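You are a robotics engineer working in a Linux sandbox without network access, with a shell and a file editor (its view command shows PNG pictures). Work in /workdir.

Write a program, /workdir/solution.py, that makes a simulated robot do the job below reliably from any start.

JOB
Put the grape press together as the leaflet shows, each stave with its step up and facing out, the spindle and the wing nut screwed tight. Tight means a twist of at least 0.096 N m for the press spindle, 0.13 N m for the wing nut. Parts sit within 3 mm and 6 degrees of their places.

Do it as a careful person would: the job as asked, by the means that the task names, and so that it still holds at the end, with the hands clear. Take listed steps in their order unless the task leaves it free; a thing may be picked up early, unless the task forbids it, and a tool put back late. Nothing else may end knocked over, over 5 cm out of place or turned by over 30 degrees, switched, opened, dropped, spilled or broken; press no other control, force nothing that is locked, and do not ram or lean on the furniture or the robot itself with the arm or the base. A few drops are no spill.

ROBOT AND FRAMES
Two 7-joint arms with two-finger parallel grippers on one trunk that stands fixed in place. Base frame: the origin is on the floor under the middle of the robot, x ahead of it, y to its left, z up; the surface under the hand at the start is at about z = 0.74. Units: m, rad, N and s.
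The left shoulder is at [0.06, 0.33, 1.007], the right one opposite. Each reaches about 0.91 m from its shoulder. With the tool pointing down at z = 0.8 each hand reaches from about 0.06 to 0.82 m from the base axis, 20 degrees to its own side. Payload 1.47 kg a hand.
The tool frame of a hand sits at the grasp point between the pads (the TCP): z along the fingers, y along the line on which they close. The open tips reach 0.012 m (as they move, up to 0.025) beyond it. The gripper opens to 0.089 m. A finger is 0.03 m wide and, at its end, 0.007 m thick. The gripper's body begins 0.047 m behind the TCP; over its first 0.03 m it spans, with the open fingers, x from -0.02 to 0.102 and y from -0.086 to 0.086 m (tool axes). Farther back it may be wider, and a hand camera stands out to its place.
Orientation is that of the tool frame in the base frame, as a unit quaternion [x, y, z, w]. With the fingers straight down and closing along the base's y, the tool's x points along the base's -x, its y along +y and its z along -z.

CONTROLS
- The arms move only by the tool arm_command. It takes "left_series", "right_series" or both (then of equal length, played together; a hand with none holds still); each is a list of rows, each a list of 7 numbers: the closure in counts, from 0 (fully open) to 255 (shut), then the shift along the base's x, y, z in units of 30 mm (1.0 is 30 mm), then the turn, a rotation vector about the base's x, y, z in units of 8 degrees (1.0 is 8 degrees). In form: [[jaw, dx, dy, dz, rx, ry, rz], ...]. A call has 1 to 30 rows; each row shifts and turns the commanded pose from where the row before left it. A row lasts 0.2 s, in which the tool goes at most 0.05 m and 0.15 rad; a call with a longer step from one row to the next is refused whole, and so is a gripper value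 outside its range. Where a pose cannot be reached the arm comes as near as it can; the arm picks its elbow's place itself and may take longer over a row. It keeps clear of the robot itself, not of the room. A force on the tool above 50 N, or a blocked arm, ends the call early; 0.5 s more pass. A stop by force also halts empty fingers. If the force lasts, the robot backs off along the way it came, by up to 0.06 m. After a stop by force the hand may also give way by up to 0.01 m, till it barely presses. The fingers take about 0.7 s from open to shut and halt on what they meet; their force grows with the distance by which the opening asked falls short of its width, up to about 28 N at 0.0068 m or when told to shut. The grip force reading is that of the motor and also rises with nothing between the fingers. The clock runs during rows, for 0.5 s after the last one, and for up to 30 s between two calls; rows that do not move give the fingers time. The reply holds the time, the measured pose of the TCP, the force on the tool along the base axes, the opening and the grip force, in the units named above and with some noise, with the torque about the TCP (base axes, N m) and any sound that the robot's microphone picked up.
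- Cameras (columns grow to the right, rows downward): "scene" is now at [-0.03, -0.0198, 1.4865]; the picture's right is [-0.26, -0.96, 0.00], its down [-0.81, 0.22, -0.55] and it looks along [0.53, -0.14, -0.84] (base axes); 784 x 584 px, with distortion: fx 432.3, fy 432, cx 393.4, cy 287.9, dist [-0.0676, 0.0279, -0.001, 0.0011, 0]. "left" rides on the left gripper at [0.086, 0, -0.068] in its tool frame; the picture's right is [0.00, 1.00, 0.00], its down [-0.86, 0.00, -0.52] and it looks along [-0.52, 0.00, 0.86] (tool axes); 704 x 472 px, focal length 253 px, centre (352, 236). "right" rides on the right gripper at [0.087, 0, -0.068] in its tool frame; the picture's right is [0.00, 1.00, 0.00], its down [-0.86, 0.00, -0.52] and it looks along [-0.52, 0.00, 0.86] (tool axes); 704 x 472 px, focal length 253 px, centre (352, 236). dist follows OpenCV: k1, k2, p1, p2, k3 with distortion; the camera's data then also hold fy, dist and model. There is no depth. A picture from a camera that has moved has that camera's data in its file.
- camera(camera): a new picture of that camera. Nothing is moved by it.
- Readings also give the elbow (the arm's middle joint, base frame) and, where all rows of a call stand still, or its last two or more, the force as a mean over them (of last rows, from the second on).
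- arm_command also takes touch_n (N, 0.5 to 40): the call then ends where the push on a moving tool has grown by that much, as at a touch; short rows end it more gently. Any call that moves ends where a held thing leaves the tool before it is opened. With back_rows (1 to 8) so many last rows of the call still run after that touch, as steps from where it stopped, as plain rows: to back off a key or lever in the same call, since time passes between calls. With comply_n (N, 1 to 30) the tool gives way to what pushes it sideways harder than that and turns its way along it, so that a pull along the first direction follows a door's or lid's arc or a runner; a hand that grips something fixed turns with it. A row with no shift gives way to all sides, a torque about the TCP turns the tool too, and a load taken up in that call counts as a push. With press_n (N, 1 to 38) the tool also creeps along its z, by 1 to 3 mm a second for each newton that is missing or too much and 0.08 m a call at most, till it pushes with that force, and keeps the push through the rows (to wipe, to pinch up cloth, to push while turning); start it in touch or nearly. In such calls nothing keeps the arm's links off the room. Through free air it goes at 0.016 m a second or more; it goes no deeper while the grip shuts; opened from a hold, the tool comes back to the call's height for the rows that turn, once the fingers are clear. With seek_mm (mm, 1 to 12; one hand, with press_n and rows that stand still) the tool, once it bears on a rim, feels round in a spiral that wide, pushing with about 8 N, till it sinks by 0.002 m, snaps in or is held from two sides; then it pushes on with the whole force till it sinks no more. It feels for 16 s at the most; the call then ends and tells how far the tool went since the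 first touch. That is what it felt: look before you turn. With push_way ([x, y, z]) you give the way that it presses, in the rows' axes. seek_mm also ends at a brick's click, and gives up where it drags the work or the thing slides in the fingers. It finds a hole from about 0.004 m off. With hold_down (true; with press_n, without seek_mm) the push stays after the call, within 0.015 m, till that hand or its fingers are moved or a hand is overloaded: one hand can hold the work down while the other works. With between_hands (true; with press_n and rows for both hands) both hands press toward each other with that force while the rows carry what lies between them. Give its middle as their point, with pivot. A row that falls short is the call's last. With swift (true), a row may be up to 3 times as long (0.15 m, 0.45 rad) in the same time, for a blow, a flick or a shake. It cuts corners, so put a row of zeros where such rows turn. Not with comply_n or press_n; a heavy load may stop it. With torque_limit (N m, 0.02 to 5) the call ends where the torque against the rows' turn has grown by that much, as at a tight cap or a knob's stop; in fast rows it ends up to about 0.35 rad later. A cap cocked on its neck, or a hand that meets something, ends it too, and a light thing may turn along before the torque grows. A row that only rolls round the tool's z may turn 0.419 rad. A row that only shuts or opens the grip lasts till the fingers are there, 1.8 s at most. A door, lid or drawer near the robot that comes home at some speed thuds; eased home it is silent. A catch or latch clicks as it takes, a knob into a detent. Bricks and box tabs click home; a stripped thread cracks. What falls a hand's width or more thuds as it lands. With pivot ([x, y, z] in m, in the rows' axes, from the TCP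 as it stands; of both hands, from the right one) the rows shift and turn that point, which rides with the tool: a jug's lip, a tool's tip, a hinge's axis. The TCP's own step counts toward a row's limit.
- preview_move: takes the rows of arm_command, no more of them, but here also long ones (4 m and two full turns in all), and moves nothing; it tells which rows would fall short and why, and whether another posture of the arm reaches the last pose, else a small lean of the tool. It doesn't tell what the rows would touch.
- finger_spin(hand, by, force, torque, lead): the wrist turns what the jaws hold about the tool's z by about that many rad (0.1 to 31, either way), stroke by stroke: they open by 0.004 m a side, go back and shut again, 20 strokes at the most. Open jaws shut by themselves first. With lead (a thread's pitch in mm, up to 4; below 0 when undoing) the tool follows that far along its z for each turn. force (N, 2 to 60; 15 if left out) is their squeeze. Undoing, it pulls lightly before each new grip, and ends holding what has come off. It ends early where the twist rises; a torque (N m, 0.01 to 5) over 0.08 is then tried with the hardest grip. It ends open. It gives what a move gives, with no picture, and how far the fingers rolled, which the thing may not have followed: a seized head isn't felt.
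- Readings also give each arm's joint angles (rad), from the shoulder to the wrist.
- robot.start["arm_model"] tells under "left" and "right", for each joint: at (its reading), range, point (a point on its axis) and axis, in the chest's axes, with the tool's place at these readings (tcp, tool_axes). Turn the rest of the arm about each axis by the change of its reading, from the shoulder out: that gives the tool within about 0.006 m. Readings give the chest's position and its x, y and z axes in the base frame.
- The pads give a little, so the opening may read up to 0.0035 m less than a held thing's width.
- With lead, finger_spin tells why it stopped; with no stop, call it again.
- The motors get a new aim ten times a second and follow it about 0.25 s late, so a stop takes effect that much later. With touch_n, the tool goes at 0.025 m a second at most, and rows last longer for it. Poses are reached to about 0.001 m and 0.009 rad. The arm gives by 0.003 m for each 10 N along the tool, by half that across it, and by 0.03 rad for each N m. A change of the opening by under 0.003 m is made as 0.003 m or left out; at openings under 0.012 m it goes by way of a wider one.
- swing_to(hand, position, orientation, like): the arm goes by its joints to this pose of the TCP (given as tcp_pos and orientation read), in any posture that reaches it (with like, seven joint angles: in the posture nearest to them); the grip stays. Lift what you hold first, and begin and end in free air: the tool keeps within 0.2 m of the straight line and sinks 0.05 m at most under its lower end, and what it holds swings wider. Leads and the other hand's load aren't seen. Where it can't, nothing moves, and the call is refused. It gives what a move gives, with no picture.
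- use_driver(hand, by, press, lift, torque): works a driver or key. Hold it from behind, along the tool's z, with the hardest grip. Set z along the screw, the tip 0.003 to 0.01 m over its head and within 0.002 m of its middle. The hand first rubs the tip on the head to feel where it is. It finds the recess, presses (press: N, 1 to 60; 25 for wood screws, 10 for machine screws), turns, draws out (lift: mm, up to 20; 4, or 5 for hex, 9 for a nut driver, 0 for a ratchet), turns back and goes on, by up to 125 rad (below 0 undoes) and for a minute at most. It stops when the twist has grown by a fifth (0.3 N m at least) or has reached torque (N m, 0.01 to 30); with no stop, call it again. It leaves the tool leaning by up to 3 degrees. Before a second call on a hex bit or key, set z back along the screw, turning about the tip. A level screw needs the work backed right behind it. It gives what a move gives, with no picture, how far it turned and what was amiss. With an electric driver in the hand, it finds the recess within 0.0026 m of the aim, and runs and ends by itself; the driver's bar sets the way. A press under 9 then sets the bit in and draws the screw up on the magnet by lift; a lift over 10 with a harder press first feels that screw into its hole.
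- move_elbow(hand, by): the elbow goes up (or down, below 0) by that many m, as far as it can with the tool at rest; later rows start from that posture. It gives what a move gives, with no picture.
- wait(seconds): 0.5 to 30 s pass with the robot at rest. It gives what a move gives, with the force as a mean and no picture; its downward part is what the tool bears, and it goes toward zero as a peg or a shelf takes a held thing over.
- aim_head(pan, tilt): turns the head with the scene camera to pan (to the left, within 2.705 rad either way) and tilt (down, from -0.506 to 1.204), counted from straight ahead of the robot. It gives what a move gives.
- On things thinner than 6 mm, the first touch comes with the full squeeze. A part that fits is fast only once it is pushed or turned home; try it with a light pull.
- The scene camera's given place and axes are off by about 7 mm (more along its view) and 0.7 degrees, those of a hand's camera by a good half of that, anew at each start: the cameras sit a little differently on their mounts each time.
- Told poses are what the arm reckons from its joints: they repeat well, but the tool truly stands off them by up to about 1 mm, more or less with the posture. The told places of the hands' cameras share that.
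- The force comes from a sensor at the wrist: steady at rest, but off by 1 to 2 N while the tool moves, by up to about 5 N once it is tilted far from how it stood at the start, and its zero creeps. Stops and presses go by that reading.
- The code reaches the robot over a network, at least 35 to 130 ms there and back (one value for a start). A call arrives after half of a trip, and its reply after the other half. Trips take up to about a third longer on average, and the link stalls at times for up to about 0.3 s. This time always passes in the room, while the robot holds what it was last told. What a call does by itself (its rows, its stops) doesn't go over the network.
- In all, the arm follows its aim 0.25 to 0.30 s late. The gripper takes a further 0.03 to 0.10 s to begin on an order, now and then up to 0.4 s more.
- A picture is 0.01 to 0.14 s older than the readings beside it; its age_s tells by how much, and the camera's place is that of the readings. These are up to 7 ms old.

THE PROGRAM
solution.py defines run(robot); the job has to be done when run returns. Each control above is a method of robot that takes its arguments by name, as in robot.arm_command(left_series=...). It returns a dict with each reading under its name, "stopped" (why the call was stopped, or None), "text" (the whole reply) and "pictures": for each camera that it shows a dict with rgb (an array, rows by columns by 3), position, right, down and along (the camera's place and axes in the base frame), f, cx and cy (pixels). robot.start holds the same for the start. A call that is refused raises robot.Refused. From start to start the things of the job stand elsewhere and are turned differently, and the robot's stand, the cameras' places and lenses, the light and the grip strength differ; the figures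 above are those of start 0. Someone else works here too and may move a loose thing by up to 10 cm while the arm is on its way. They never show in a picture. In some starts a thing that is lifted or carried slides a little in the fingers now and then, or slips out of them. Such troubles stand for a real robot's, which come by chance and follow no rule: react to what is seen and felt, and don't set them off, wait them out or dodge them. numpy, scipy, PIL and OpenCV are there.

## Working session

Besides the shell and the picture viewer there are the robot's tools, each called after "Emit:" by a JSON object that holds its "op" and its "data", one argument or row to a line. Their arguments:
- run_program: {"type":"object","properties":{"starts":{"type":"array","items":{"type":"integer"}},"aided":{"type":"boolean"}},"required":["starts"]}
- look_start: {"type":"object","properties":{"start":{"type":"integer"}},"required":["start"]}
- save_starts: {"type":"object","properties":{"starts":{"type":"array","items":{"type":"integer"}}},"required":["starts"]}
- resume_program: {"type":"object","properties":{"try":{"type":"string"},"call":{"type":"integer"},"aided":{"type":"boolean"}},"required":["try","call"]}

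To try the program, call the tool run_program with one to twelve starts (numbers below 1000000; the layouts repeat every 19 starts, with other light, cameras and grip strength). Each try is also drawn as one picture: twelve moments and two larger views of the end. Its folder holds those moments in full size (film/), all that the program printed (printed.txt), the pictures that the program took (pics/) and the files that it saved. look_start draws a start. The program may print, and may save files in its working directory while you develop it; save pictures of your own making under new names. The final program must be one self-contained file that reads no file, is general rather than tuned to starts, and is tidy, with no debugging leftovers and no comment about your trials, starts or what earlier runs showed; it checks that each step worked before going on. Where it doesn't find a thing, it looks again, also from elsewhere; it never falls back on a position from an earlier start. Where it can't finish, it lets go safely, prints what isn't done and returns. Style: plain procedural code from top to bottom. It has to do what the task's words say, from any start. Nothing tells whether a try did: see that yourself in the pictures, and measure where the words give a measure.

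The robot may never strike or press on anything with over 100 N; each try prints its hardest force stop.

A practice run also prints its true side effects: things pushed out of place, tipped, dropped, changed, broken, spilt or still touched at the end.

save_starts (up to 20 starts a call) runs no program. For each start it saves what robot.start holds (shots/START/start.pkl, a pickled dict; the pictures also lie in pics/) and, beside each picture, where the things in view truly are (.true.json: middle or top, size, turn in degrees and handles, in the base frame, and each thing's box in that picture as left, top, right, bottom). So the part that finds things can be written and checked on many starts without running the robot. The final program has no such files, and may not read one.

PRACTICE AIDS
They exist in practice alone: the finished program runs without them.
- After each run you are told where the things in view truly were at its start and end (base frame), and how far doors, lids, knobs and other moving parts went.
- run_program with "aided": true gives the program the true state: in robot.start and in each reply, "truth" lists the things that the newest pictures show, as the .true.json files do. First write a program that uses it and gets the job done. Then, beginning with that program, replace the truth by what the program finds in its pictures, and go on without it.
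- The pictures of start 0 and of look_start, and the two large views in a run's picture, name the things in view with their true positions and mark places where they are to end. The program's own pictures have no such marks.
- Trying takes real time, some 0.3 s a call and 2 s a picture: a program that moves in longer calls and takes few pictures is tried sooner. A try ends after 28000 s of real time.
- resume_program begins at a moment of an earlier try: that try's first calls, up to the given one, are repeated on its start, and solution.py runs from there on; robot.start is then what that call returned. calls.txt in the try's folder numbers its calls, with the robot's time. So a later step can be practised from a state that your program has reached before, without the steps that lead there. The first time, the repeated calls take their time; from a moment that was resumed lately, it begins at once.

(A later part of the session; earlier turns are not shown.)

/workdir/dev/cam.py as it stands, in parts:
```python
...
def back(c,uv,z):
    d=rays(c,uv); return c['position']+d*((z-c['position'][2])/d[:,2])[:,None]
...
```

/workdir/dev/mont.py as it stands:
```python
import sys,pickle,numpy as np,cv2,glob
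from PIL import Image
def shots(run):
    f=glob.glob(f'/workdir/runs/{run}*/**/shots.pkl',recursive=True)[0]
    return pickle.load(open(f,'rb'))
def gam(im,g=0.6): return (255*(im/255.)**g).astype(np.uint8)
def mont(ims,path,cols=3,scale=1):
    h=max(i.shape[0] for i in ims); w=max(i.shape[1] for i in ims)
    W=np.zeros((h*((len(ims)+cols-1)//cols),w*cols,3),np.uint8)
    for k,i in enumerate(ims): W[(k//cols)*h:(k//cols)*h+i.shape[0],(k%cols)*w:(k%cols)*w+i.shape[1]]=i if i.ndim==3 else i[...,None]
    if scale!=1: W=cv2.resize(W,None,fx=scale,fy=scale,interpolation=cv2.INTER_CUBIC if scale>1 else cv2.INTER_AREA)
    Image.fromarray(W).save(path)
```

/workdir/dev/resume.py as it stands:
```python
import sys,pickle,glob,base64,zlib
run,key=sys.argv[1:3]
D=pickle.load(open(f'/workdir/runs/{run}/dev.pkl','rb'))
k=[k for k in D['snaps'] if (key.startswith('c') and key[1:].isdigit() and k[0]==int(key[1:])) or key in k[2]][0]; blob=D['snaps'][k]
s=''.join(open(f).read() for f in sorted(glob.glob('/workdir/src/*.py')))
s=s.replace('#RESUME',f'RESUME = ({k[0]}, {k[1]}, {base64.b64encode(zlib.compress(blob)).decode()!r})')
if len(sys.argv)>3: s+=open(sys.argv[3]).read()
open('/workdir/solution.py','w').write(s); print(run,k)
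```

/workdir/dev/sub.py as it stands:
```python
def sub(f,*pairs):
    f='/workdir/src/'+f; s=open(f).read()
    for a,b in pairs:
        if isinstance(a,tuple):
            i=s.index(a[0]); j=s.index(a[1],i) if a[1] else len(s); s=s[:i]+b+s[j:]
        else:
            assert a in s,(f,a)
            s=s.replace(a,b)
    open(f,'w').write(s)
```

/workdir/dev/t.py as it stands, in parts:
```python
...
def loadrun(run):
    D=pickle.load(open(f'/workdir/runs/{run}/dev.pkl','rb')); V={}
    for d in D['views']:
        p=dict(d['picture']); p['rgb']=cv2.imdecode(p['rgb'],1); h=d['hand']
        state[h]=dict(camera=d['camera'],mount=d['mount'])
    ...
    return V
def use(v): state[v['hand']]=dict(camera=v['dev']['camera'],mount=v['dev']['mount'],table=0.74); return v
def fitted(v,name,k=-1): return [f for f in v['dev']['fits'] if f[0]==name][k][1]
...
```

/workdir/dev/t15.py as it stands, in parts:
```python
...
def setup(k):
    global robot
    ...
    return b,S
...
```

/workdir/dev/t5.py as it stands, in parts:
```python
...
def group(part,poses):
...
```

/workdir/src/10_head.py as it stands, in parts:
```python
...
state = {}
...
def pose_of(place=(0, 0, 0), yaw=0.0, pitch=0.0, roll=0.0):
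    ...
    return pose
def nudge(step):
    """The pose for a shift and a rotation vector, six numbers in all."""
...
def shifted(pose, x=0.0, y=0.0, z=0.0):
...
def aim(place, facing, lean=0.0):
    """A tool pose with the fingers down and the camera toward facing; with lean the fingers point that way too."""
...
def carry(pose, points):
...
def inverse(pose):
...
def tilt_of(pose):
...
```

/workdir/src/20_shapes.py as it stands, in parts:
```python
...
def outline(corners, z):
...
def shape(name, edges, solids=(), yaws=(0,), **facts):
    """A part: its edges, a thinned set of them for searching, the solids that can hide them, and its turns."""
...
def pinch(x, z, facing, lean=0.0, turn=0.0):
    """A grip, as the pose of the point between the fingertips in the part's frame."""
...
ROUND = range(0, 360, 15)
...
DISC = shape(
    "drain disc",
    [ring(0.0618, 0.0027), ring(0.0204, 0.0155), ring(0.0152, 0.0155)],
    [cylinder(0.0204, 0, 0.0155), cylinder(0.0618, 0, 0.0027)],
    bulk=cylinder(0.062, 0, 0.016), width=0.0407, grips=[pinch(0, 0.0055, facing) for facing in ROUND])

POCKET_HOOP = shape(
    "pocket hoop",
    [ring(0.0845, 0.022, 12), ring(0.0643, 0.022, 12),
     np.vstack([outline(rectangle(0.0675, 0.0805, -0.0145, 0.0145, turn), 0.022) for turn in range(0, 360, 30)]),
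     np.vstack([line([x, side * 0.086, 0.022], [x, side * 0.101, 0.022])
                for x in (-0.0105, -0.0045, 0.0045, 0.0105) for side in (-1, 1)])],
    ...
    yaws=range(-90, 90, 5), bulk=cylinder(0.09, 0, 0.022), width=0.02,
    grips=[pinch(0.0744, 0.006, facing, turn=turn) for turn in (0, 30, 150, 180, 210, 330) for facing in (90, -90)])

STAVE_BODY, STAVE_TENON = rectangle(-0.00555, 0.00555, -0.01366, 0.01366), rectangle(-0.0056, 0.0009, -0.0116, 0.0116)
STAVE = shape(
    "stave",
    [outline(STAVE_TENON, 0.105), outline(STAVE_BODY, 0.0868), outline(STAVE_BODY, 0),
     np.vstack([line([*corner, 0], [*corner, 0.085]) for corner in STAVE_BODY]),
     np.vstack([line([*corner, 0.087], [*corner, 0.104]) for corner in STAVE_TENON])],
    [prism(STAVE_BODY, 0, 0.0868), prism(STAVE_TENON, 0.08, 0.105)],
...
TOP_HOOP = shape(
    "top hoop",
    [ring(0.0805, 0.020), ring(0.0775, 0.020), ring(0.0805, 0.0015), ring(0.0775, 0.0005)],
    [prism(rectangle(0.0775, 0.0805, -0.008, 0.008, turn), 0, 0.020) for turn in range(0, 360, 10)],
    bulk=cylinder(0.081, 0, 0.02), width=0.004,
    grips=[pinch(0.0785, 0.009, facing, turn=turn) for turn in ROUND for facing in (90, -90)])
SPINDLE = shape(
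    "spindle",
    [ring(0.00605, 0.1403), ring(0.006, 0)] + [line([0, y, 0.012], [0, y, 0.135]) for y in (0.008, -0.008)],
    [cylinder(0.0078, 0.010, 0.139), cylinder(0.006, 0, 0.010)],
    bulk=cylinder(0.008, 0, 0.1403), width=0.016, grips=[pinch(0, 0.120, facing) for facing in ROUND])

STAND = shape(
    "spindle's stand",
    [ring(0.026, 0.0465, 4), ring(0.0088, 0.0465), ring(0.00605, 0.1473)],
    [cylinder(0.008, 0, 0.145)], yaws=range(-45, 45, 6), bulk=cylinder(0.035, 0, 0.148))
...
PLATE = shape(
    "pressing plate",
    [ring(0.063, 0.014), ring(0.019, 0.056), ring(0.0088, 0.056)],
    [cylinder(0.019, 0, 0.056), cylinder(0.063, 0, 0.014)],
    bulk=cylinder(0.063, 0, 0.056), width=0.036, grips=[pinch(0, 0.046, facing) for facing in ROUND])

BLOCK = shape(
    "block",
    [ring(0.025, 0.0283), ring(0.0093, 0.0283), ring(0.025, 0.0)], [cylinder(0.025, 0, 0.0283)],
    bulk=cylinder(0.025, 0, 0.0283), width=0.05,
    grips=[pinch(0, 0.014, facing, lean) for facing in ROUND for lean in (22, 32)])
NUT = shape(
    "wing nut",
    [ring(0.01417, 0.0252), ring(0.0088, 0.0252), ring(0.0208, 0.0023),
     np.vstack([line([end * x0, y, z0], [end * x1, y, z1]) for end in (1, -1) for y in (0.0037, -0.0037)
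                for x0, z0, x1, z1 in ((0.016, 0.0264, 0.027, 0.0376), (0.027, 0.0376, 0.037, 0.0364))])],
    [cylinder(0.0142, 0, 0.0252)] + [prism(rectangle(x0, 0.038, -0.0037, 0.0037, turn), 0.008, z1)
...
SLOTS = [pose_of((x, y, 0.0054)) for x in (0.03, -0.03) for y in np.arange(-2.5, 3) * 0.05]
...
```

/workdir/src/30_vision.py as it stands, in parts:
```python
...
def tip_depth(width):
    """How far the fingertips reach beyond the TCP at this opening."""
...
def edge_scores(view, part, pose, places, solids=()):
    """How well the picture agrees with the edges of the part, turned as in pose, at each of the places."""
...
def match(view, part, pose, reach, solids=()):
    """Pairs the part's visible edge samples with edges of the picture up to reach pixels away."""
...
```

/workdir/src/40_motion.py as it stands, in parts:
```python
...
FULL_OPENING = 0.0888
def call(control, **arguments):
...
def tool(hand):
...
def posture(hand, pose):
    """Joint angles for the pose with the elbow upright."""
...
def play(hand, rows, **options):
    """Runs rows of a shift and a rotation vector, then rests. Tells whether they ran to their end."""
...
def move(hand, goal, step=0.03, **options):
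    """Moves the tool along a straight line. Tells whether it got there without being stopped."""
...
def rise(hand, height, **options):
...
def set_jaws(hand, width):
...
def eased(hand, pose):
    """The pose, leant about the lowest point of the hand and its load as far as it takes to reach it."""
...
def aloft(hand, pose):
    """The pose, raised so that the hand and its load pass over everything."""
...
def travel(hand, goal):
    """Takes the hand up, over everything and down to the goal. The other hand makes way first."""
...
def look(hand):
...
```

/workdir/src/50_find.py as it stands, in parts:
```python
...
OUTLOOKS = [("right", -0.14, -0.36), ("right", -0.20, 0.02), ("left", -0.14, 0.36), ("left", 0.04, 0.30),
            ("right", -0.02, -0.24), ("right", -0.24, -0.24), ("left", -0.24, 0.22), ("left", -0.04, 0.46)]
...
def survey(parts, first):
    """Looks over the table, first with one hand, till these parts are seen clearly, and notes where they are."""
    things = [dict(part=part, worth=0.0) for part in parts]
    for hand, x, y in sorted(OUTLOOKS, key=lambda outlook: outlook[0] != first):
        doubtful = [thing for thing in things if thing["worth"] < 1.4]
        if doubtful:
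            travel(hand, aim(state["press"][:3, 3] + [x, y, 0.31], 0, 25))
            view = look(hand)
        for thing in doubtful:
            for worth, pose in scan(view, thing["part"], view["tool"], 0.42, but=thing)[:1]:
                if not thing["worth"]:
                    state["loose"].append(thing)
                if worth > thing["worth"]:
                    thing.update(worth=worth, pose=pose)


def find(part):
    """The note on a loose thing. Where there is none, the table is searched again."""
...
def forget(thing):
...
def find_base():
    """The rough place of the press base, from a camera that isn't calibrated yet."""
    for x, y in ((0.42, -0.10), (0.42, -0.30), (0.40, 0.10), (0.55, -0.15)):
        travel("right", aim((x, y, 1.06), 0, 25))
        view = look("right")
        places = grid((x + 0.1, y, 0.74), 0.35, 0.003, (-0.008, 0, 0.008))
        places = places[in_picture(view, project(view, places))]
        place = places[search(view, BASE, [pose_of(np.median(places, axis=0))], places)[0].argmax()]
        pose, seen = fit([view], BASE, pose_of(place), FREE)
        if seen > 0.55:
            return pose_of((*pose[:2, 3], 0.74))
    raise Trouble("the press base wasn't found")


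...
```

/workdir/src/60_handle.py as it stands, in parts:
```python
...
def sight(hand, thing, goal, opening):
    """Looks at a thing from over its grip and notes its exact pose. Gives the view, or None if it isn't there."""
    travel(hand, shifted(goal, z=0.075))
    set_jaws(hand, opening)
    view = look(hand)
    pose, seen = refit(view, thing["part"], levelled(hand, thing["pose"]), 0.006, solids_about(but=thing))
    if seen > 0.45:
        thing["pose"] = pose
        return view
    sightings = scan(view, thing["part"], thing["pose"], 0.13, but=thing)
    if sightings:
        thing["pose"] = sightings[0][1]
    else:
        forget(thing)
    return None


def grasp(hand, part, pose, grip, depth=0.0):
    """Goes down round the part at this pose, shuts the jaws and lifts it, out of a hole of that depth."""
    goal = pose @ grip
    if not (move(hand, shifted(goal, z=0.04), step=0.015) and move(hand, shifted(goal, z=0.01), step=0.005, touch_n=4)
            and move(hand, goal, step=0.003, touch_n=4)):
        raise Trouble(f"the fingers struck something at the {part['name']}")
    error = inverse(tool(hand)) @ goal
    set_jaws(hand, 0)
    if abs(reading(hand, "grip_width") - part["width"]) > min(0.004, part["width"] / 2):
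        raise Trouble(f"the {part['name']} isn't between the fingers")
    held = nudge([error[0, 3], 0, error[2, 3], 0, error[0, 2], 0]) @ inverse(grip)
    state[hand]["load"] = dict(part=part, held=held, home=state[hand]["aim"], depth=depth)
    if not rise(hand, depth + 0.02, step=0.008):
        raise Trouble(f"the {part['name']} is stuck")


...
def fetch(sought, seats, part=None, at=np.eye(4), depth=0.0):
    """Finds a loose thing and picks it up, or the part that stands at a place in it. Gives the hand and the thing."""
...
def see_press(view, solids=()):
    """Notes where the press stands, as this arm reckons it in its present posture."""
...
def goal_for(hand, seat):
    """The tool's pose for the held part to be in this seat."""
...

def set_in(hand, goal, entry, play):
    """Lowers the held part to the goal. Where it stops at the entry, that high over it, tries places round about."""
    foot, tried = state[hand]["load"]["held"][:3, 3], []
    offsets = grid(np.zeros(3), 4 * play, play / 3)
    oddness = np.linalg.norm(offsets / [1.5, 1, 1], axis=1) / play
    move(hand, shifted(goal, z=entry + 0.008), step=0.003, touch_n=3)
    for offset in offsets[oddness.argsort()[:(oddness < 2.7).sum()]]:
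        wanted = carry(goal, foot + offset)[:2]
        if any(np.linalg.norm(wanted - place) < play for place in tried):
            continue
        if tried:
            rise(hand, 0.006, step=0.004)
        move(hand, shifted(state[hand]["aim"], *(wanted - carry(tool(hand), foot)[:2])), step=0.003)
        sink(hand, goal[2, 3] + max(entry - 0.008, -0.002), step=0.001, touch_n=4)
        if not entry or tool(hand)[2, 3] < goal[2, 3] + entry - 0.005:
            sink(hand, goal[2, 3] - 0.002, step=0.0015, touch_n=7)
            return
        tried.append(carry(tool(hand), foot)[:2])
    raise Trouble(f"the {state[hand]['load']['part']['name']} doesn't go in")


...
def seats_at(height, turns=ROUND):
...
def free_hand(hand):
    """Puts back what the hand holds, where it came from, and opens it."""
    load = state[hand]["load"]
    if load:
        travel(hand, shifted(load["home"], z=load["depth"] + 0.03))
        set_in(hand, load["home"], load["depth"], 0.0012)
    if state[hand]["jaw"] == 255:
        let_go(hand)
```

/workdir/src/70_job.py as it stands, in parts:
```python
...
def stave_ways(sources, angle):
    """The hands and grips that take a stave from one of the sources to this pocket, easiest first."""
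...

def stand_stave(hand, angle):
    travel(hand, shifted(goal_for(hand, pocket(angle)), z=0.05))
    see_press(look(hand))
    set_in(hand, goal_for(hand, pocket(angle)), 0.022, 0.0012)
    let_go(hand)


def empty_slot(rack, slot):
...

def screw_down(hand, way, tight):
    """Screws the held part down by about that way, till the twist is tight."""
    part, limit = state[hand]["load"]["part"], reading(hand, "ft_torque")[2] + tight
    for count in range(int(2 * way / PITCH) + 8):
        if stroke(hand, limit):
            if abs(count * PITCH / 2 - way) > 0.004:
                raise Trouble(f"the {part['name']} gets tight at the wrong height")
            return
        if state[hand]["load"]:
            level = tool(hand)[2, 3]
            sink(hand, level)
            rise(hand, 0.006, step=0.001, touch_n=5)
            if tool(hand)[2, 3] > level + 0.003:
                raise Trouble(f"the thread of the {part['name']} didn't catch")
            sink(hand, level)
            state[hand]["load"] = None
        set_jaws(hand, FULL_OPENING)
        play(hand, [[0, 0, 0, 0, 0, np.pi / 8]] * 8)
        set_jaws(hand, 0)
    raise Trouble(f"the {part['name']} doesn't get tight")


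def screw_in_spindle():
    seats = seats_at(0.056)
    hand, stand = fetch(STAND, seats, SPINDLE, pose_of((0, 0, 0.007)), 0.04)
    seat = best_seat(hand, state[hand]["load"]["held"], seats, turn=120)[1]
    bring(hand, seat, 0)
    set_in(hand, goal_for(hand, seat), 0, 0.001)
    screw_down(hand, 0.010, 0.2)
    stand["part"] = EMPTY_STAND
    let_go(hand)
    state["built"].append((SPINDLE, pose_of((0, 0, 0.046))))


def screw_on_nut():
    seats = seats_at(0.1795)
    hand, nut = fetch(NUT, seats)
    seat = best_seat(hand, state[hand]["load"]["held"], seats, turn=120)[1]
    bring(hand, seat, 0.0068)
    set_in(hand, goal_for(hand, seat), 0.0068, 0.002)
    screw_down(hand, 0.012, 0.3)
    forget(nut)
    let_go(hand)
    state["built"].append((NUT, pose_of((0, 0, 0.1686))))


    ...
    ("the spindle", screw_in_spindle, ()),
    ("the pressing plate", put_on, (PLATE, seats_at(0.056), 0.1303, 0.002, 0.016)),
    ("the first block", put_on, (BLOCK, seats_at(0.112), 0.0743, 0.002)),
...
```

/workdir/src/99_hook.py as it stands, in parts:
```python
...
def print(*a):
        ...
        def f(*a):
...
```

```bash
cd /workdir && grep -l "left the tool" runs/*/log.txt runs/*/printed.txt 2>/dev/null; for f in runs/0{19,20,21,22}*/log.txt; do grep -B2 -H "left the tool" $f | grep -E " c[0-9]+ " | cut -c6-150; done
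```

```text
runs/020_start57/log.txt
runs/021_start81/log.txt
runs/021_start82/log.txt
runs/021_start83/log.txt
runs/021_start86/log.txt
runs/022_start21/log.txt
runs/022_start90/log.txt
runs/022_start94/log.txt
runs/015_start19/printed.txt
runs/015_start21/printed.txt
020_start57/log.txt- c565 1012 r fetch/grasp [541.2 -613.5 892.2|94.6 t0.2] F[0.5, -0.4, 0.4] T[0.06, 0.07, 0.01] w35.9 
020_start57/log.txt- c566 1014 r grasp/set_jaws [540.9 -614.1 892.6|94.6 t0.2] F[0.7, -0.1, 0.9] T[0.04, 0.04, 0.0] w15.6 
020_start57/log.txt: c567 1015 r grasp/rise [540.9 -614.2 929.3|94.6 t0.3] F[0.6, -0.6, 0.9] T[0.08, 0.09, 0.0] w0.0 ['stopped in row 5 (right ha
021_start81/log.txt- c399 774 r screw_down/rise [461.6 -139.6 941.1|-14.9 t0.2] F[-3.3, 0.4, -1.8] T[0.04, -0.1, 0.0] w16.0 
021_start81/log.txt-TROUBLE c399 the thread of the spindle didn't catch
021_start81/log.txt: c400 775 r free_hand/travel [462.6 -140.8 1013.9|-15.1 t0.1] F[-0.6, -0.1, -0.4] T[0.0, -0.1, -0.01] w0.0 ['stopped in row 4
021_start82/log.txt- c388 720 r screw_down/rise [562.4 -39.2 941.3|-14.9 t0.3] F[-3.6, -1.9, -0.8] T[-0.01, -0.08, 0.02] w15.6 
021_start82/log.txt-TROUBLE c388 the thread of the spindle didn't catch
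021_start82/log.txt: c389 722 r free_hand/travel [562.7 -39.2 1021.6|-14.9 t0.1] F[-0.9, -0.1, -0.3] T[0.03, -0.12, 0.01] w0.0 ['stopped in row 4
021_start83/log.txt- c885 1688 r screw_down/rise [562.0 -90.0 951.4|-23.5 t0.5] F[1.3, -1.5, -2.7] T[0.15, 0.07, -0.01] w27.5 
021_start83/log.txt-TROUBLE c885 the thread of the wing nut didn't catch
021_start83/log.txt: c886 1689 r free_hand/travel [562.6 -89.8 989.1|-23.5 t0.5] F[0.8, -1.2, 1.6] T[0.18, 0.13, 0.01] w0.0 ['stopped in row 4 (r
021_start86/log.txt- c424 794 r screw_down/rise [561.7 -39.5 940.8|-15.1 t0.3] F[-3.6, -2.5, -1.3] T[0.0, -0.07, 0.01] w16.1 
021_start86/log.txt-TROUBLE c424 the thread of the spindle didn't catch
021_start86/log.txt: c425 795 r free_hand/travel [562.2 -38.9 1018.2|-15.4 t0.5] F[-0.9, -0.7, 0.3] T[0.11, -0.11, -0.01] w0.0 ['stopped in row 4
022_start21/log.txt- c509 962 l grasp/set_jaws [420.3 103.8 772.8|-93.0 t0.2] F[-0.2, 0.5, 0.7] T[-0.09, -0.03, 0.01] w4.1 
022_start21/log.txt- c510 964 l grasp/rise [420.2 104.4 792.7|-93.0 t0.4] F[-0.2, 0.3, -2.1] T[-0.03, 0.12, 0.0] w4.3 
022_start21/log.txt: c511 966 l bring/travel [420.6 105.0 953.7|-92.9 t0.4] F[-0.4, 0.3, 0.0] T[-0.04, -0.08, 0.02] w0.0 ['stopped in row 7 (left
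022_start21/log.txt- c679 1309 r grasp/set_jaws [399.5 -50.1 771.9|150.1 t0.1] F[0.9, -0.2, -1.1] T[0.05, 0.1, -0.02] w27.5 
022_start21/log.txt- c680 1310 r grasp/rise [399.2 -50.9 791.7|150.1 t0.1] F[0.7, -0.3, -2.8] T[0.05, 0.1, -0.02] w27.5 
022_start21/log.txt: c681 1312 r bring/travel [398.7 -51.1 911.7|150.2 t0.1] F[0.4, -0.5, -1.6] T[0.05, 0.06, -0.03] w0.0 ['stopped in row 5 (rig
022_start90/log.txt- c452 868 r grasp/rise [424.7 -489.4 952.2|84.7 t0.1] F[-0.6, -0.7, -2.0] T[0.11, -0.09, -0.01] w15.6 
022_start90/log.txt- c453 870 r bring/travel [425.0 -488.8 1065.2|84.7 t0.1] F[-0.6, -0.5, -1.9] T[0.1, -0.1, 0.0] w15.6 
022_start90/log.txt: c454 872 r travel/swing [494.2 -203.8 1067.1|142.3 t0.7] F[-0.9, 5.7, -1.0] T[-0.57, -0.12, -0.01] w0.0 ['heard: thud', 'sto
022_start94/log.txt- c542 1013 l grasp/set_jaws [377.6 176.5 773.9|-87.6 t0.3] F[0.0, 0.9, 0.6] T[-0.15, 0.0, 0.02] w4.5 
022_start94/log.txt- c543 1014 l grasp/rise [377.0 176.8 794.6|-87.6 t0.1] F[0.0, 0.3, -2.5] T[-0.06, 0.16, 0.0] w4.5 
022_start94/log.txt: c544 1016 l bring/travel [377.5 177.1 954.0|-87.6 t0.2] F[0.3, 0.2, 0.2] T[-0.02, 0.03, 0.0] w0.0 ['stopped in row 7 (left h
```

```bash
cd /workdir && cat dev/t17.py dev/t15.py; ls runs/022_start90; head -c 1500 runs/022_start90/printed.txt
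```

```text
exec(open('/workdir/dev/t.py').read())
def elbow(hand,pose,j=None):
    m=state[hand]['model']; j=posture(hand,pose); link=state['chest']
    for k,(at_,point,axis,joint) in enumerate(zip(m['at'],np.array(m['point']),np.array(m['axis']),j)):
        if k==3: return carry(link,point)
        link=link@nudge(np.r_[point,axis*(joint-at_)])@pose_of(-point)
for r in sorted(glob.glob('/workdir/runs/'+sys.argv[1]+'_*')):
    D=pickle.load(open(r+'/dev.pkl','rb')); k=min(D['snaps']); state.update(pickle.loads(D['snaps'][k]))
    out={}
    for v in D['views']:
        f=[x for x in v['fits'] if 'confirm' in x[3]]
        if len(f)==2:
            d=(inverse(f[0][1])@f[1][1]); n=f[1][0]
            if n=='stave': continue
            out.setdefault(n,[]).append('%.1f %.1f q%.2f'%(d[0,3]*1000,d[1,3]*1000,f[1][2]))
    w={}
    L={int(l.split()[0][1:]):l.split()[3] for l in open(r+'/log.txt') if l.startswith(' c')}
    for n,(h,p,F,T) in D['poses'].items():
        if 'swing' in L.get(n,''):
            e=elbow(h,p); s=1 if h=='left' else -1
            o=(e[1]-state[h]['shoulder'][1])*s
            if o>max(0,(p[1,3]-state[h]['shoulder'][1])*s) and o>w.get(h,(0,))[0]: w[h]=(round(o*1000),n,p[:3,3].round(2).tolist())
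    print(r[-7:],out,'\n     ',w)
exec(open('/workdir/dev/t.py').read())
class R: pass
def setup(k):
    global robot
    robot=R(); robot.start=pickle.load(open(f'/workdir/shots/{k}/start.pkl','rb')); begin()
    T=json.load(open(f'/workdir/shots/{k}/pics/000_scene.true.json'))['things']
    b=[t for t in T if t['name']=='press base'][0]; S=[t for t in T if t['name']=='oak stave']
    state['press']=pose_of((*b['centre'][:2],0.74),wrap(b['yaw']+90)); state['built']=[(BASE,np.eye(4)),(POCKET_HOOP,pose_of((0,0,0.04)))]
    return b,S
if __name__=='__main__':
  for k in range(19):
    b,S=setup(k)
    c=np.mean([s['centre'] for s in S],0); yaw=np.median([s['yaw'] for s in S])-90
    rack=pose_of((*c[:2],0.74),yaw)
    G=[grip_pose(STAVE,g) for g in STAVE['grips']]
    code=lambda P:''.join(h[0] for h in HANDS if any(ease(h,P@g)>-np.inf for g in G)) or '--'
    print(k,len(S),b['centre'][:2],round(yaw_of(state['press'])),c[:2],round(wrap(yaw,180)),'slots',' '.join(code(rack@s) for s in SLOTS),'| pockets',' '.join(code(state['press']@pocket(a)) for a in (-90,-60,-30,0,30,60,90,-120,-150,180,150,120)))
calls.txt
dev.pkl
film
film.png
log.txt
pics
printed.txt
solution.py
TROUBLE c454 the spindle slipped out of the fingers [494.2 -203.8 1067.1|142.3 t0.7]
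TROUBLE c463 the spindle isn't between the fingers
TROUBLE c473 the spindle isn't between the fingers
TROUBLE c483 the spindle isn't between the fingers
TROUBLE c493 the spindle isn't between the fingers
Not done, because the spindle isn't between the fingers: the spindle, the pressing plate, the first block, the second block, the wing nut.
END calls 498 cpu 61
```

```bash
cd /workdir && cp -r src old/src_022 && cat > dev/t20.py <<'EOF'
exec(open('/workdir/dev/t15.py').read().split("if __name__")[0])
def elbow(hand,pose):
    m=state[hand]['model']; j=posture(hand,pose); link=state['chest']
    for k,(at_,point,axis,joint) in enumerate(zip(m['at'],np.array(m['point']),np.array(m['axis']),j)):
        if k==3: return carry(link,point)
        link=link@nudge(np.r_[point,axis*(joint-at_)])@pose_of(-point)
for k in range(19):
    b,S=setup(k); print(k,np.round(b['centre'][:2],2),end=' ')
    for lim in (0,0.36,0.40):
        print('|',end=' ')
        for hand,x,y in OUTLOOKS:
            p=state['press'][:3,3]+[x,y,0.31]; p[0]=max(p[0],lim); P=eased(hand,aim(p,0,25)); s=1 if hand=='left' else -1
            print('%4d'%round((elbow(hand,P)[1]-state[hand]['shoulder'][1])*s*1000),end='')
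    print()
print(state['left']['shoulder'],state['right']['shoulder'])
EOF
python3 dev/t20.py
```

```text
0 [ 0.5  -0.19] |  -93 156 102  -8 -24-188 105  21|  -92 101 101  -8 -24 -85  52  21|  -64  72  72  -8 -24 -59  30  21
1 [ 0.45 -0.14] | -146 181 134  22 -25-226 169   6| -101  95  89  22 -25 -49  80   6|  -72  67  63  22 -25 -34  54   6
2 [ 0.6  -0.14] |  -36  67  33 -28   0 -49  81   1|  -36  67  33 -28   0 -49  80   1|  -36  66  33 -28   0 -34  54   1
3 [ 0.48 -0.04] |  -79  88  13   9  18 153 217 -37|  -66  47  11   9  18  48 100 -37|  -46  25   8   9  18  33  71 -37
4 [ 0.45 -0.14] | -146 181 134  22 -25-225 169   7| -101  95  89  22 -25 -49  80   7|  -72  66  63  22 -25 -34  54   7
5 [ 0.45 -0.14] | -146 181 134  22 -25-225 169   6| -101  95  89  22 -25 -49  80   6|  -71  66  63  22 -25 -34  54   6
6 [ 0.55 -0.04] |  -42  52   6  -2   6  78 146 -14|  -42  46   6  -2   6  49 100 -14|  -42  24   6  -2   6  34  71 -14
7 [ 0.55 -0.09] |  -60  82  36  -7   0   0 139  -7|  -60  75  36  -7   0   0  97  -7|  -60  50  36  -7   0   0  68  -7
8 [ 0.5  -0.04] |  -66  77  10   6  14 126 197 -29|  -65  46  10   6  14  49 100 -29|  -45  24   7   6  14  34  71 -29
9 [ 0.45 -0.04] | -101  99  16  16  25 223 243 -50|  -65  46  10  16  25  49 100 -50|  -45  24   7  16  25  34  71 -50
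10 [ 0.55 -0.04] |  -41  52   6  -2   6  78 146 -14|  -41  46   6  -2   6  49 100 -14|  -41  24   6  -2   6  34  71 -14
11 [ 0.5  -0.04] |  -66  78  10   6  14 126 198 -29|  -65  46  10   6  14  49 100 -29|  -45  24   7   6  14  34  71 -29
12 [ 0.55 -0.04] |  -41  51   4  -2   7  86 150 -15|  -41  43   4  -2   7  53 100 -15|  -41  22   4  -2   7  36  71 -15
13 [ 0.5  -0.09] |  -94 115  58   6   0   0 179 -15|  -93  75  58   6   0   0  97 -15|  -66  50  40   6   0   0  68 -15
14 [ 0.45 -0.09] | -136 143  90  21  -1 -11 207 -23|  -94  76  59  21  -1  -2  97 -23|  -66  51  41  21  -1  -1  68 -23
15 [ 0.48 -0.13] | -120 154 102  11 -15-137 164   0| -101  92  85  11 -15 -41  84   0|  -72  64  59  11 -15 -28  57   0
16 [ 0.6  -0.04] |  -24  25   4  -9   0  49 101  -2|  -24  25   4  -9   0  49 100  -2|  -24  24   4  -9   0  34  71  -2
17 [0.45 0.01] |  -33  53 -64   5  44 258 258 -64|  -20  11 -40   5  44  85  85 -64|  -14  -7 -28   5  44  59  59 -64
18 [ 0.55 -0.04] |  -42  52   6  -2   6  77 146 -14|  -42  46   6  -2   6  49 100 -14|  -42  24   6  -2   6  34  71 -14
[0.06 0.33 1.01] [ 0.06 -0.33  1.01]
```

```bash
cd /workdir && cat > dev/t21.py <<'EOF'
# stave slide by vision vs. by touch
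exec(open('/workdir/dev/t.py').read())
import re
for r in sys.argv[1:]:
    V=loadrun(r); L=open(f'/workdir/runs/{r}/log.txt').read().split('\n')
    sets=[];last=0
    for l in L:
        m=re.match(r' c(\d+) ',l)
        if m: last=int(m.group(1))
        if l.startswith('  SET stave'): sets.append((last,float(l.split('[')[1].strip(' ]').split()[2])))
    out=[]
    for n,v in V.items():
        if 'stand_stave' not in v['dev']['who']: continue
        use(v); touch=[z for c,z in sets if c>n][0]
        tips=v['tool']@pose_of((0,0,tip_depth(STAVE['width']))); best=[]
        for g in STAVE['grips']:
            lie=inverse(g)
            P=tips@lie
            if tilt_of(P)>3: continue
            d=P[:2,3]-fitted(v,'press')[:2,3]
            if d@P[:2,0]<0: continue
            zs=np.arange(-0.003,0.034,0.0005)
            part=shape('x',[outline(STAVE_BODY,0),outline(STAVE_BODY,0.0868),outline(STAVE_TENON,0.105)],STAVE['solids'])
            sc=np.array([edge_scores(v,part,P,P[:3,3]+np.c_[0*zs,0*zs,-zs]+v['tool'][:3,0]*x,v['solids']) for x in np.arange(-2,3)*0.001]).max(0)
            best.append((sc.max(),zs[sc.argmax()]*1000))
        out.append('%.1f/%.1f(%.2f)'%(touch,max(best)[1],max(best)[0]) if best else '-')
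    print(r,' '.join(out))
EOF
python3 dev/t21.py 022_start21 022_start76 022_start94 022_start97 022_start88 022_start90
```

```text
022_start21 -0.8/1.0(0.57) -0.6/-0.5(0.37) -0.1/2.5(0.52) -1.2/0.0(0.38) -0.2/1.5(0.56) -1.1/0.5(0.40) 3.1/5.0(0.67) -1.0/-0.5(0.39) 0.0/1.0(0.51) -0.8/-0.5(0.44) 4.5/5.0(0.47) -0.6/-0.5(0.43) 0.1/1.5(0.74) -0.4/1.0(0.42) -1.1/1.0(0.29) 5.4/3.5(0.45) 9.7/12.5(0.41)
022_start76 -0.7/0.5(0.41) 6.7/8.5(0.52) 9.9/11.5(0.47) 1.1/3.5(0.44) -1.1/0.5(0.43) 1.1/18.5(0.47) -1.0/17.0(0.47) 1.8/2.0(0.53) 2.9/4.5(0.55) -0.7/20.0(0.47) -0.7/18.0(0.50) -0.5/20.5(0.48)
022_start94 2.7/7.5(0.62) -0.8/2.0(0.57) - -0.9/1.5(0.64) 1.5/3.5(0.59) 2.5/5.5(0.54) -0.5/2.5(0.47) -0.8/1.0(0.60) 3.1/6.5(0.48) -0.1/3.0(0.70) -0.7/3.0(0.47) 8.0/11.0(0.68) -0.3/2.5(0.66)
022_start97 -0.2/-1.0(0.33) 14.1/12.0(0.38) 16.0/18.0(0.49) 0.0/17.5(0.26) -0.3/1.0(0.47) -0.2/21.5(0.35) -0.4/16.5(0.42) 0.6/31.5(0.33) -0.8/0.5(0.41) -1.0/17.0(0.43) -0.6/1.0(0.44) 0.2/33.0(0.50) -1.4/1.0(0.44) -1.0/18.5(0.31) -0.6/0.0(0.38) -0.6/1.0(0.46)
022_start88 2.9/3.5(0.33) -0.5/0.0(0.35) - -1.4/-0.5(0.36) -1.4/34.0(0.31) -1.0/-2.0(0.28) -1.4/18.5(0.40) -0.4/-0.5(0.28) -0.7/20.0(0.30) 4.6/22.5(0.29) 1.9/21.0(0.34) -0.5/17.0(0.40)
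022_start90 0.0/-0.5(0.44) 0.0/0.5(0.38) -0.4/0.0(0.55) 3.1/3.5(0.56) 4.6/5.5(0.49) 2.2/21.5(0.48) -0.6/-0.5(0.58) 0.7/34.0(0.35) -0.6/-1.5(0.40) -0.8/1.0(0.45) -0.3/0.5(0.39) -0.4/-1.5(0.46)
```

```bash
cd /workdir && cat > /tmp/e.py <<'EOF'
exec(open('/workdir/dev/sub.py').read())
sub('20_shapes.py',
 ('grips=[pinch(0, 0.120, facing) for facing in ROUND])','grips=[pinch(0, 0.098, facing) for facing in ROUND])'),
 ('pinch(0, 0.0055, facing) for facing in ROUND','pinch(0, 0.0048, facing) for facing in ROUND'),
 ('pinch(0.0744, 0.006, facing, turn=turn)','pinch(0.0744, 0.004, facing, turn=turn)'),
 ('pinch(0, 0.046, facing) for facing in ROUND','pinch(0, 0.038, facing) for facing in ROUND'),
)
sub('50_find.py',
 ('''            travel(hand, aim(state["press"][:3, 3] + [x, y, 0.31], 0, 25))
''','''            place = state["press"][:3, 3] + [x, y, 0.31]
            ahead = max(0, 0.37 - place[0])
            travel(hand, aim(place + [ahead, 0, 0], 0, 25 - 140 * ahead))
'''),
 ('((0.42, -0.10), (0.42, -0.30), (0.40, 0.10), (0.55, -0.15))','((0.42, -0.10), (0.42, -0.30), (0.44, 0.05), (0.55, -0.15))'))
sub('60_handle.py',
 ('held=held, home=state[hand]["aim"], depth=depth)','held=held, home=pose, depth=depth)'),
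 ('''        travel(hand, shifted(load["home"], z=load["depth"] + 0.03))
        set_in(hand, load["home"], load["depth"], 0.0012)
''','''        goal = load["home"] @ inverse(load["held"])
        travel(hand, shifted(goal, z=load["depth"] + 0.03))
        set_in(hand, goal, load["depth"], 0.0012)
'''),
 ('(oddness < 2.7)','(oddness < 3.2)'),
 ('''def set_in(''','''def touch_down(hand, goal):
    """Lowers the held part till it bears, which is due at the goal, and notes how far it has slid in the fingers."""
    if not move(hand, shifted(goal, z=-0.004), step=0.002, touch_n=4):
        load = state[hand]["load"]
        load["held"] = load["held"] @ pose_of((0, 0, goal[2, 3] - tool(hand)[2, 3]))
    rise(hand, 0.008, step=0.004)


def set_in('''))
sub('70_job.py',
 ('''    travel(hand, shifted(goal_for(hand, pocket(angle)), z=0.05))
    see_press(look(hand))
''','''    rim = pocket(angle) @ pose_of((0.005, 0, 0.022))
    travel(hand, shifted(goal_for(hand, rim), z=0.032))
    see_press(look(hand))
    touch_down(hand, goal_for(hand, rim))
'''),
 ('0.1303, 0.002, 0.016)','0.1303, 0.002, 0.024)'),
 ('set_jaws(hand, FULL_OPENING)','set_jaws(hand, opening)'),
 ('def screw_down(hand, way, tight):\n    """Screws the held part down by about that way, till the twist is tight."""','def screw_down(hand, way, tight, opening):\n    """Screws the held part down by about that way, till the twist is tight. The jaws open so wide to turn back."""'),
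 ('screw_down(hand, 0.010, 0.2)','screw_down(hand, 0.010, 0.2, 0.03)'),
 ('screw_down(hand, 0.012, 0.3)','screw_down(hand, 0.012, 0.3, FULL_OPENING)'))
EOF
python3 /tmp/e.py
cat > dev/x_drop1.py <<'EOF'

def toss(hand, goal, frac):
    start = state[hand]['aim']
    move(hand, aloft(hand, start))
    d = (goal - state[hand]['aim'])[:3, 3] * [1, 1, 0] * frac
    n = max(4, int(np.linalg.norm(d) / 0.04) + 1)
    series = [[255 if i < n - 2 else 120 if state[hand]['load']['part']['width'] < 0.03 else 0, *(d / n / 0.03).tolist(), 0, 0, 0] for i in range(n + 1)] + [[0] * 7] * 3
    state[hand]['load'] = None
    call('arm_command', **{hand + '_series': series})
    state[hand].update(aim=tool(hand), jaw=0)
    play(hand, [np.zeros(6)] * 5)

def overview():
    for hand, x, y in OUTLOOKS[:5]:
        place = state["press"][:3, 3] + [x, y, 0.31]
        ahead = max(0, 0.37 - place[0])
        travel(hand, aim(place + [ahead, 0, 0], 0, 25 - 140 * ahead))
        look(hand)

def experiment():
    P = state['press']
    for part, goal, frac in ((NUT, shifted(P, -0.18, 0.1), 0.5), (BLOCK, shifted(P, -0.18, 0.0), 0.25), (BLOCK, shifted(P, 0.16, 0.2), 0.4), (PLATE, shifted(P, -0.18, 0), 0.3),
                             (DISC, P, 0.85), (POCKET_HOOP, P, 0.4), (TOP_HOOP, P, 0.5)):
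        hand, thing = fetch(part, seats_at(0.06))
        forget(thing); toss(hand, goal, frac)
    hand, stand = fetch(STAND, seats_at(0.06), SPINDLE, pose_of((0, 0, 0.007)), 0.04)
    toss(hand, shifted(P, 0.16, -0.1), 0.4)
    for k in range(2):
        rack = find(state['rack'])
        hand, slot, grip = stave_ways([(slot, rack["pose"] @ SLOTS[slot]) for slot in state["slots"]], 0)[0]
        sight(hand, rack, rack["pose"] @ SLOTS[slot] @ grip, 0.026)
        grasp(hand, STAVE, rack["pose"] @ SLOTS[slot], grip, 0.0204); empty_slot(rack, slot)
        toss(hand, shifted(P, 0.25 * (1 - 2 * k), 0.3), 0.6)
    overview()
pocket = lambda angle: pose_of((0, 0, 0.04), angle) @ pose_of((0.074, 0, 0))
EOF
python3 dev/resume.py 022_start76 "01 the drain" dev/x_drop1.py
```

```text
022_start76 (64, 1, '01 the drain disc ')
```

Emit:
{"op": "resume_program", "data": {
  "try": "022_start76",
  "call": 64
}}

```text
start 76: the program ran to its end; ended at 416 s after 196 calls; force stops 0; side effects: pr nut on the floor; pr disc was dropped, not set down; pr plate was dropped, not set down; pr nut was dropped, not set down; picture: runs/023_start76/film.png
truly, at the start (base frame, m): press base middle [0.499, -0.19, 0.774], turned -90.0 degrees; drain disc middle [0.357, -0.57, 0.748], turned 14.0 degrees; pocket hoop middle [0.545, -0.44, 0.751], turned -90.0 degrees; oak stave middle [0.539, 0.227, 0.798], turned -92.0 degrees; oak stave middle [0.538, 0.177, 0.798], turned -92.0 degrees; oak stave middle [0.536, 0.127, 0.798], turned -92.0 degrees; oak stave middle [0.534, 0.077, 0.798], turned -92.0 degrees; oak stave middle [0.532, 0.027, 0.798], turned -92.0 degrees; oak stave middle [0.53, -0.023, 0.798], turned -92.0 degrees; oak stave middle [0.599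, 0.225, 0.798], turned -92.0 degrees; oak stave middle [0.598, 0.175, 0.798], turned -92.0 degrees; oak stave middle [0.596, 0.125, 0.798], turned -92.0 degrees; oak stave middle [0.594, 0.075, 0.798], turned -92.0 degrees; oak stave middle [0.592, 0.025, 0.798], turned -92.0 degrees; oak stave middle [0.59, -0.025, 0.798], turned -92.0 degrees; top hoop middle [0.373, 0.066, 0.75], turned -82.0 degrees
truly, at the end (base frame, m): press base middle [0.499, -0.19, 0.774], turned -90.0 degrees; drain disc middle [0.47, -0.321, 0.788], turned -4.0 degrees; pocket hoop middle [0.515, -0.448, 0.751], turned -104.0 degrees; oak stave middle [0.544, 0.227, 0.799], turned -92.0 degrees; oak stave middle [0.537, 0.177, 0.798], turned -92.0 degrees; oak stave middle [0.536, 0.127, 0.798], turned -92.0 degrees; oak stave middle [0.534, 0.077, 0.798], turned -92.0 degrees; oak stave middle [0.532, 0.027, 0.798], turned -92.0 degrees; oak stave middle [0.53, -0.023, 0.798], turned -92.0 degrees; oak stave middle [0.6, 0.225, 0.798], turned -92.0 degrees; oak stave middle [0.598, 0.175, 0.798], turned -92.0 degrees; oak stave middle [0.596, 0.125, 0.798], turned -92.0 degrees; oak stave middle [0.594, 0.075, 0.798], turned -92.0 degrees; oak stave middle [0.592, 0.025, 0.798], turned -92.0 degrees; oak stave middle [0.59, -0.025, 0.798], turned -92.0 degrees; top hoop middle [0.373, 0.066, 0.75], turned -82.0 degrees
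TROUBLE c141 the pocket hoop slipped out of the fingers [470.0 -440.5 932.5|90.1 t0.3]
TROUBLE c183 the block wasn't found
TROUBLE c208 the wing nut wasn't found
TROUBLE c233 the wing nut wasn't found
TROUBLE c258 the wing nut wasn't found
Not done, because the wing nut wasn't found: experiment.
END calls 260 cpu 37
```

View /workdir/runs/023_start76/film.png

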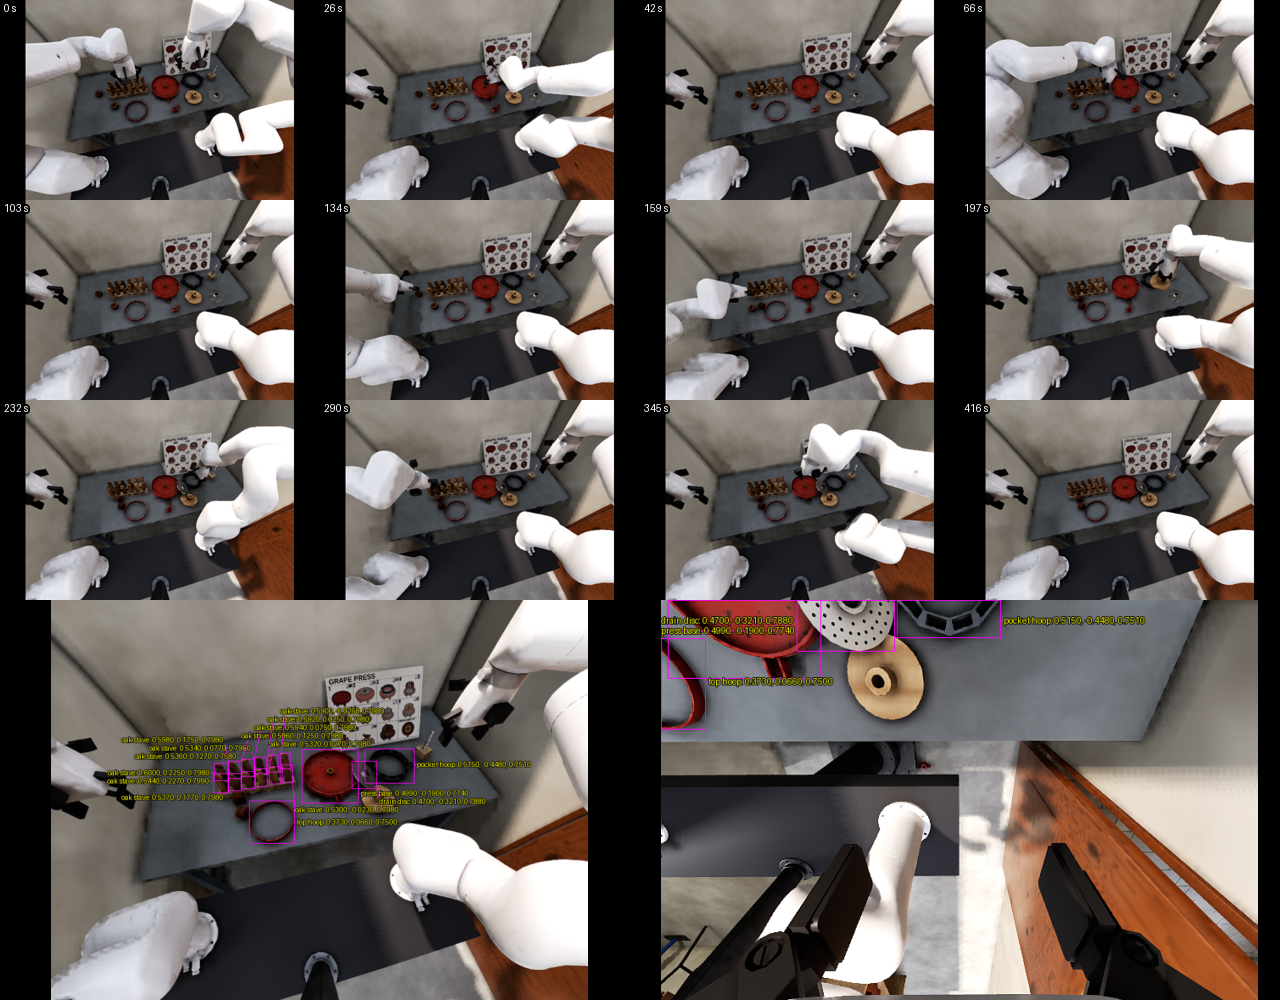

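```bash
cd /workdir && grep -E "toss|TROUBLE|grasp/rise" runs/023_start76/log.txt | cut -c1-230
```

```text
 c73 121 r grasp/rise [311.4 -215.5 792.2|99.7 t0.3] F[0.0, -0.1, -1.6] T[0.02, 0.01, -0.01] w27.7 
 c74 123 r experiment/toss [312.2 -215.7 952.5|99.7 t0.3] F[-0.1, -0.1, -1.5] T[0.02, -0.02, -0.01] w27.7 
 c75 126 r experiment/toss [324.2 -136.5 952.2|99.8 t0.4] F[-0.1, 0.0, 0.0] T[0.01, -0.01, 0.0] w88.5 ['heard: thud']
 c76 128 r experiment/toss [324.2 -136.5 952.1|99.8 t0.4] F[0.1, -0.1, 0.3] T[0.02, 0.01, -0.01] w88.5 
 c86 145 l grasp/rise [581.3 346.2 792.8|-29.0 t31.9] F[0.6, -0.3, -0.2] T[0.05, 0.12, 0.01] w47.9 
 c87 147 l experiment/toss [580.9 346.0 953.1|-29.0 t31.9] F[0.5, -0.3, -0.1] T[0.06, 0.11, 0.02] w47.9 
 c88 149 l experiment/toss [502.5 178.7 953.3|-29.4 t32.1] F[0.5, -0.2, 0.3] T[0.05, 0.1, 0.01] w88.8 ['heard: thud']
 c89 151 l experiment/toss [502.6 178.8 953.3|-29.4 t32.1] F[0.4, -0.4, 0.4] T[0.06, 0.1, 0.02] w88.8 
 c103 172 l grasp/rise [417.3 240.7 792.7|-14.8 t32.1] F[0.2, -0.3, -0.2] T[0.05, 0.07, 0.03] w51.5 
 c104 174 l experiment/toss [416.8 240.9 953.0|-14.8 t32.1] F[0.3, -0.4, -0.3] T[0.05, 0.08, 0.03] w51.5 
 c105 176 l experiment/toss [545.0 126.2 953.0|-14.8 t32.0] F[0.1, -0.2, 0.3] T[0.03, 0.06, 0.02] w88.8 ['heard: thud']
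 c106 178 l experiment/toss [544.9 126.2 953.0|-14.8 t32.0] F[0.0, -0.3, 0.2] T[0.05, 0.04, 0.03] w88.8 
 c116 195 r grasp/rise [381.2 -384.4 821.6|91.5 t0.3] F[0.1, -0.3, -1.5] T[0.05, 0.03, -0.01] w38.1 
 c117 198 r experiment/toss [380.8 -383.6 981.9|91.5 t0.3] F[0.0, -0.1, -1.3] T[0.02, 0.01, -0.01] w38.1 
 c118 200 r experiment/toss [362.1 -310.5 981.7|91.6 t0.2] F[0.2, -0.1, 0.2] T[0.02, 0.04, -0.02] w88.5 ['heard: thud']
 c119 202 r experiment/toss [362.1 -310.6 981.7|91.6 t0.2] F[0.0, 0.2, -0.1] T[-0.02, 0.01, -0.02] w88.5 
 c128 218 r grasp/rise [356.4 -570.7 788.8|77.4 t0.2] F[0.0, -0.1, -1.2] T[0.02, 0.0, -0.02] w38.9 
 c129 220 r experiment/toss [356.6 -570.9 949.8|77.4 t0.2] F[0.1, 0.0, -1.2] T[0.0, 0.03, -0.01] w38.9 
 c130 223 r experiment/toss [503.3 -210.9 949.3|77.2 t0.1] F[-0.2, 0.0, 0.1] T[0.02, -0.03, -0.02] w88.8 
 c131 225 r experiment/toss [503.3 -210.9 949.3|77.3 t0.1] F[0.1, -0.1, 0.0] T[0.03, 0.01, -0.02] w88.8 
 c140 241 r grasp/rise [469.9 -440.1 788.4|90.1 t0.3] F[0.2, 0.0, -3.3] T[0.0, 0.26, -0.01] w19.9 
 c141 243 r experiment/toss [470.0 -440.5 932.5|90.1 t0.3] F[-0.1, 0.0, 0.0] T[0.01, 0.02, 0.0] w0.0 ['stopped in row 6 (right hand): the held thing left the tool; the commanded pose is now the measured one']
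TROUBLE c141 the pocket hoop slipped out of the fingers [470.0 -440.5 932.5|90.1 t0.3]
 c155 266 r grasp/rise [323.3 -170.8 792.2|109.6 t0.1] F[-0.1, -0.3, -1.3] T[0.05, -0.02, -0.01] w27.7 
 c156 268 r experiment/toss [323.2 -170.6 952.3|109.6 t0.1] F[0.3, -0.2, -1.4] T[0.04, 0.05, -0.01] w27.7 
 c157 270 r experiment/toss [328.7 -120.2 951.9|109.5 t0.1] F[0.2, -0.3, 0.1] T[0.05, 0.03, -0.02] w88.8 ['heard: thud, thud']
 c158 272 r experiment/toss [328.7 -120.2 951.9|109.5 t0.1] F[0.3, -0.3, -0.1] T[0.05, 0.04, -0.02] w88.8 
TROUBLE c183 the block wasn't found
TROUBLE c208 the wing nut wasn't found
TROUBLE c233 the wing nut wasn't found
TROUBLE c258 the wing nut wasn't found
```

```bash
cd /workdir && for f in runs/015_start19 runs/015_start21; do grep -B3 -H "left the tool" $f/printed.txt | cut -c6-260; done; grep -n -i "slip\|left the" runs/01[3-9]*/printed.txt | cut -c1-160 | head -20
```

```text
015_start19/printed.txt- c90 150 r put_on/fetch/grasp/move [480.7 -477.0 770.2|120.3 t0.1] F[0.0, -0.1, 0.2] T[0.02, 0.01, 0.01] w40.0 
015_start19/printed.txt- c91 151 r put_on/fetch/grasp/set_jaws [480.7 -477.1 770.2|120.3 t0.0] F[-0.1, -0.4, 0.9] T[0.25, 0.2, 0.02] w20.0 
015_start19/printed.txt- c92 153 r fetch/grasp/rise/move [480.9 -477.5 795.3|120.3 t0.1] F[-0.2, -0.3, -3.5] T[-0.07, 0.17, 0.01] w20.0 
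015_start19/printed.txt: c93 154 r put_on/bring/travel/move [480.3 -477.2 884.1|120.3 t0.1] F[0.1, 0.1, -0.2] T[-0.01, 0.03, 0.0] w0.0 ['stopped in row 4 (right hand): the held thing left the tool; the commanded pose is now the measured one']
015_start21/printed.txt- c75 120 r put_on/fetch/grasp/move [439.6 -535.5 793.7|78.2 t0.1] F[-0.1, 0.0, -0.5] T[0.01, -0.03, 0.0] w60.9 
015_start21/printed.txt- c76 123 r put_on/fetch/grasp/move [439.9 -535.5 768.9|78.2 t0.1] F[-0.2, 0.0, -0.3] T[0.01, -0.04, 0.0] w60.9 
015_start21/printed.txt- c77 125 r put_on/fetch/grasp/set_jaws [439.9 -535.4 769.0|78.2 t0.1] F[-0.6, 0.4, 2.3] T[0.04, 0.12, -0.03] w38.9 
015_start21/printed.txt: c78 127 r fetch/grasp/rise/move [439.5 -535.5 793.8|78.2 t0.1] F[-0.2, -0.2, -0.5] T[0.02, -0.03, 0.0] w8.1 ['stopped in row 6 (right hand): the held thing left the tool; the commanded pose is now the measured one']
runs/015_start19/printed.txt:97: c93 154 r put_on/bring/travel/move [480.3 -477.2 884.1|120.3 t0.1] F[0.1, 0.1, -0.2] T[-0.01, 0.03, 0.0] w0.0 ['stopped in row 
runs/015_start21/printed.txt:76: c78 127 r fetch/grasp/rise/move [439.5 -535.5 793.8|78.2 t0.1] F[-0.2, -0.2, -0.5] T[0.02, -0.03, 0.0] w8.1 ['stopped in row 6 
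runs/015_start21/printed.txt:80:Not done: the drain disc, the pocket hoop, the seven back staves, the five front staves, the top hoop, the spindle, the pressing
```

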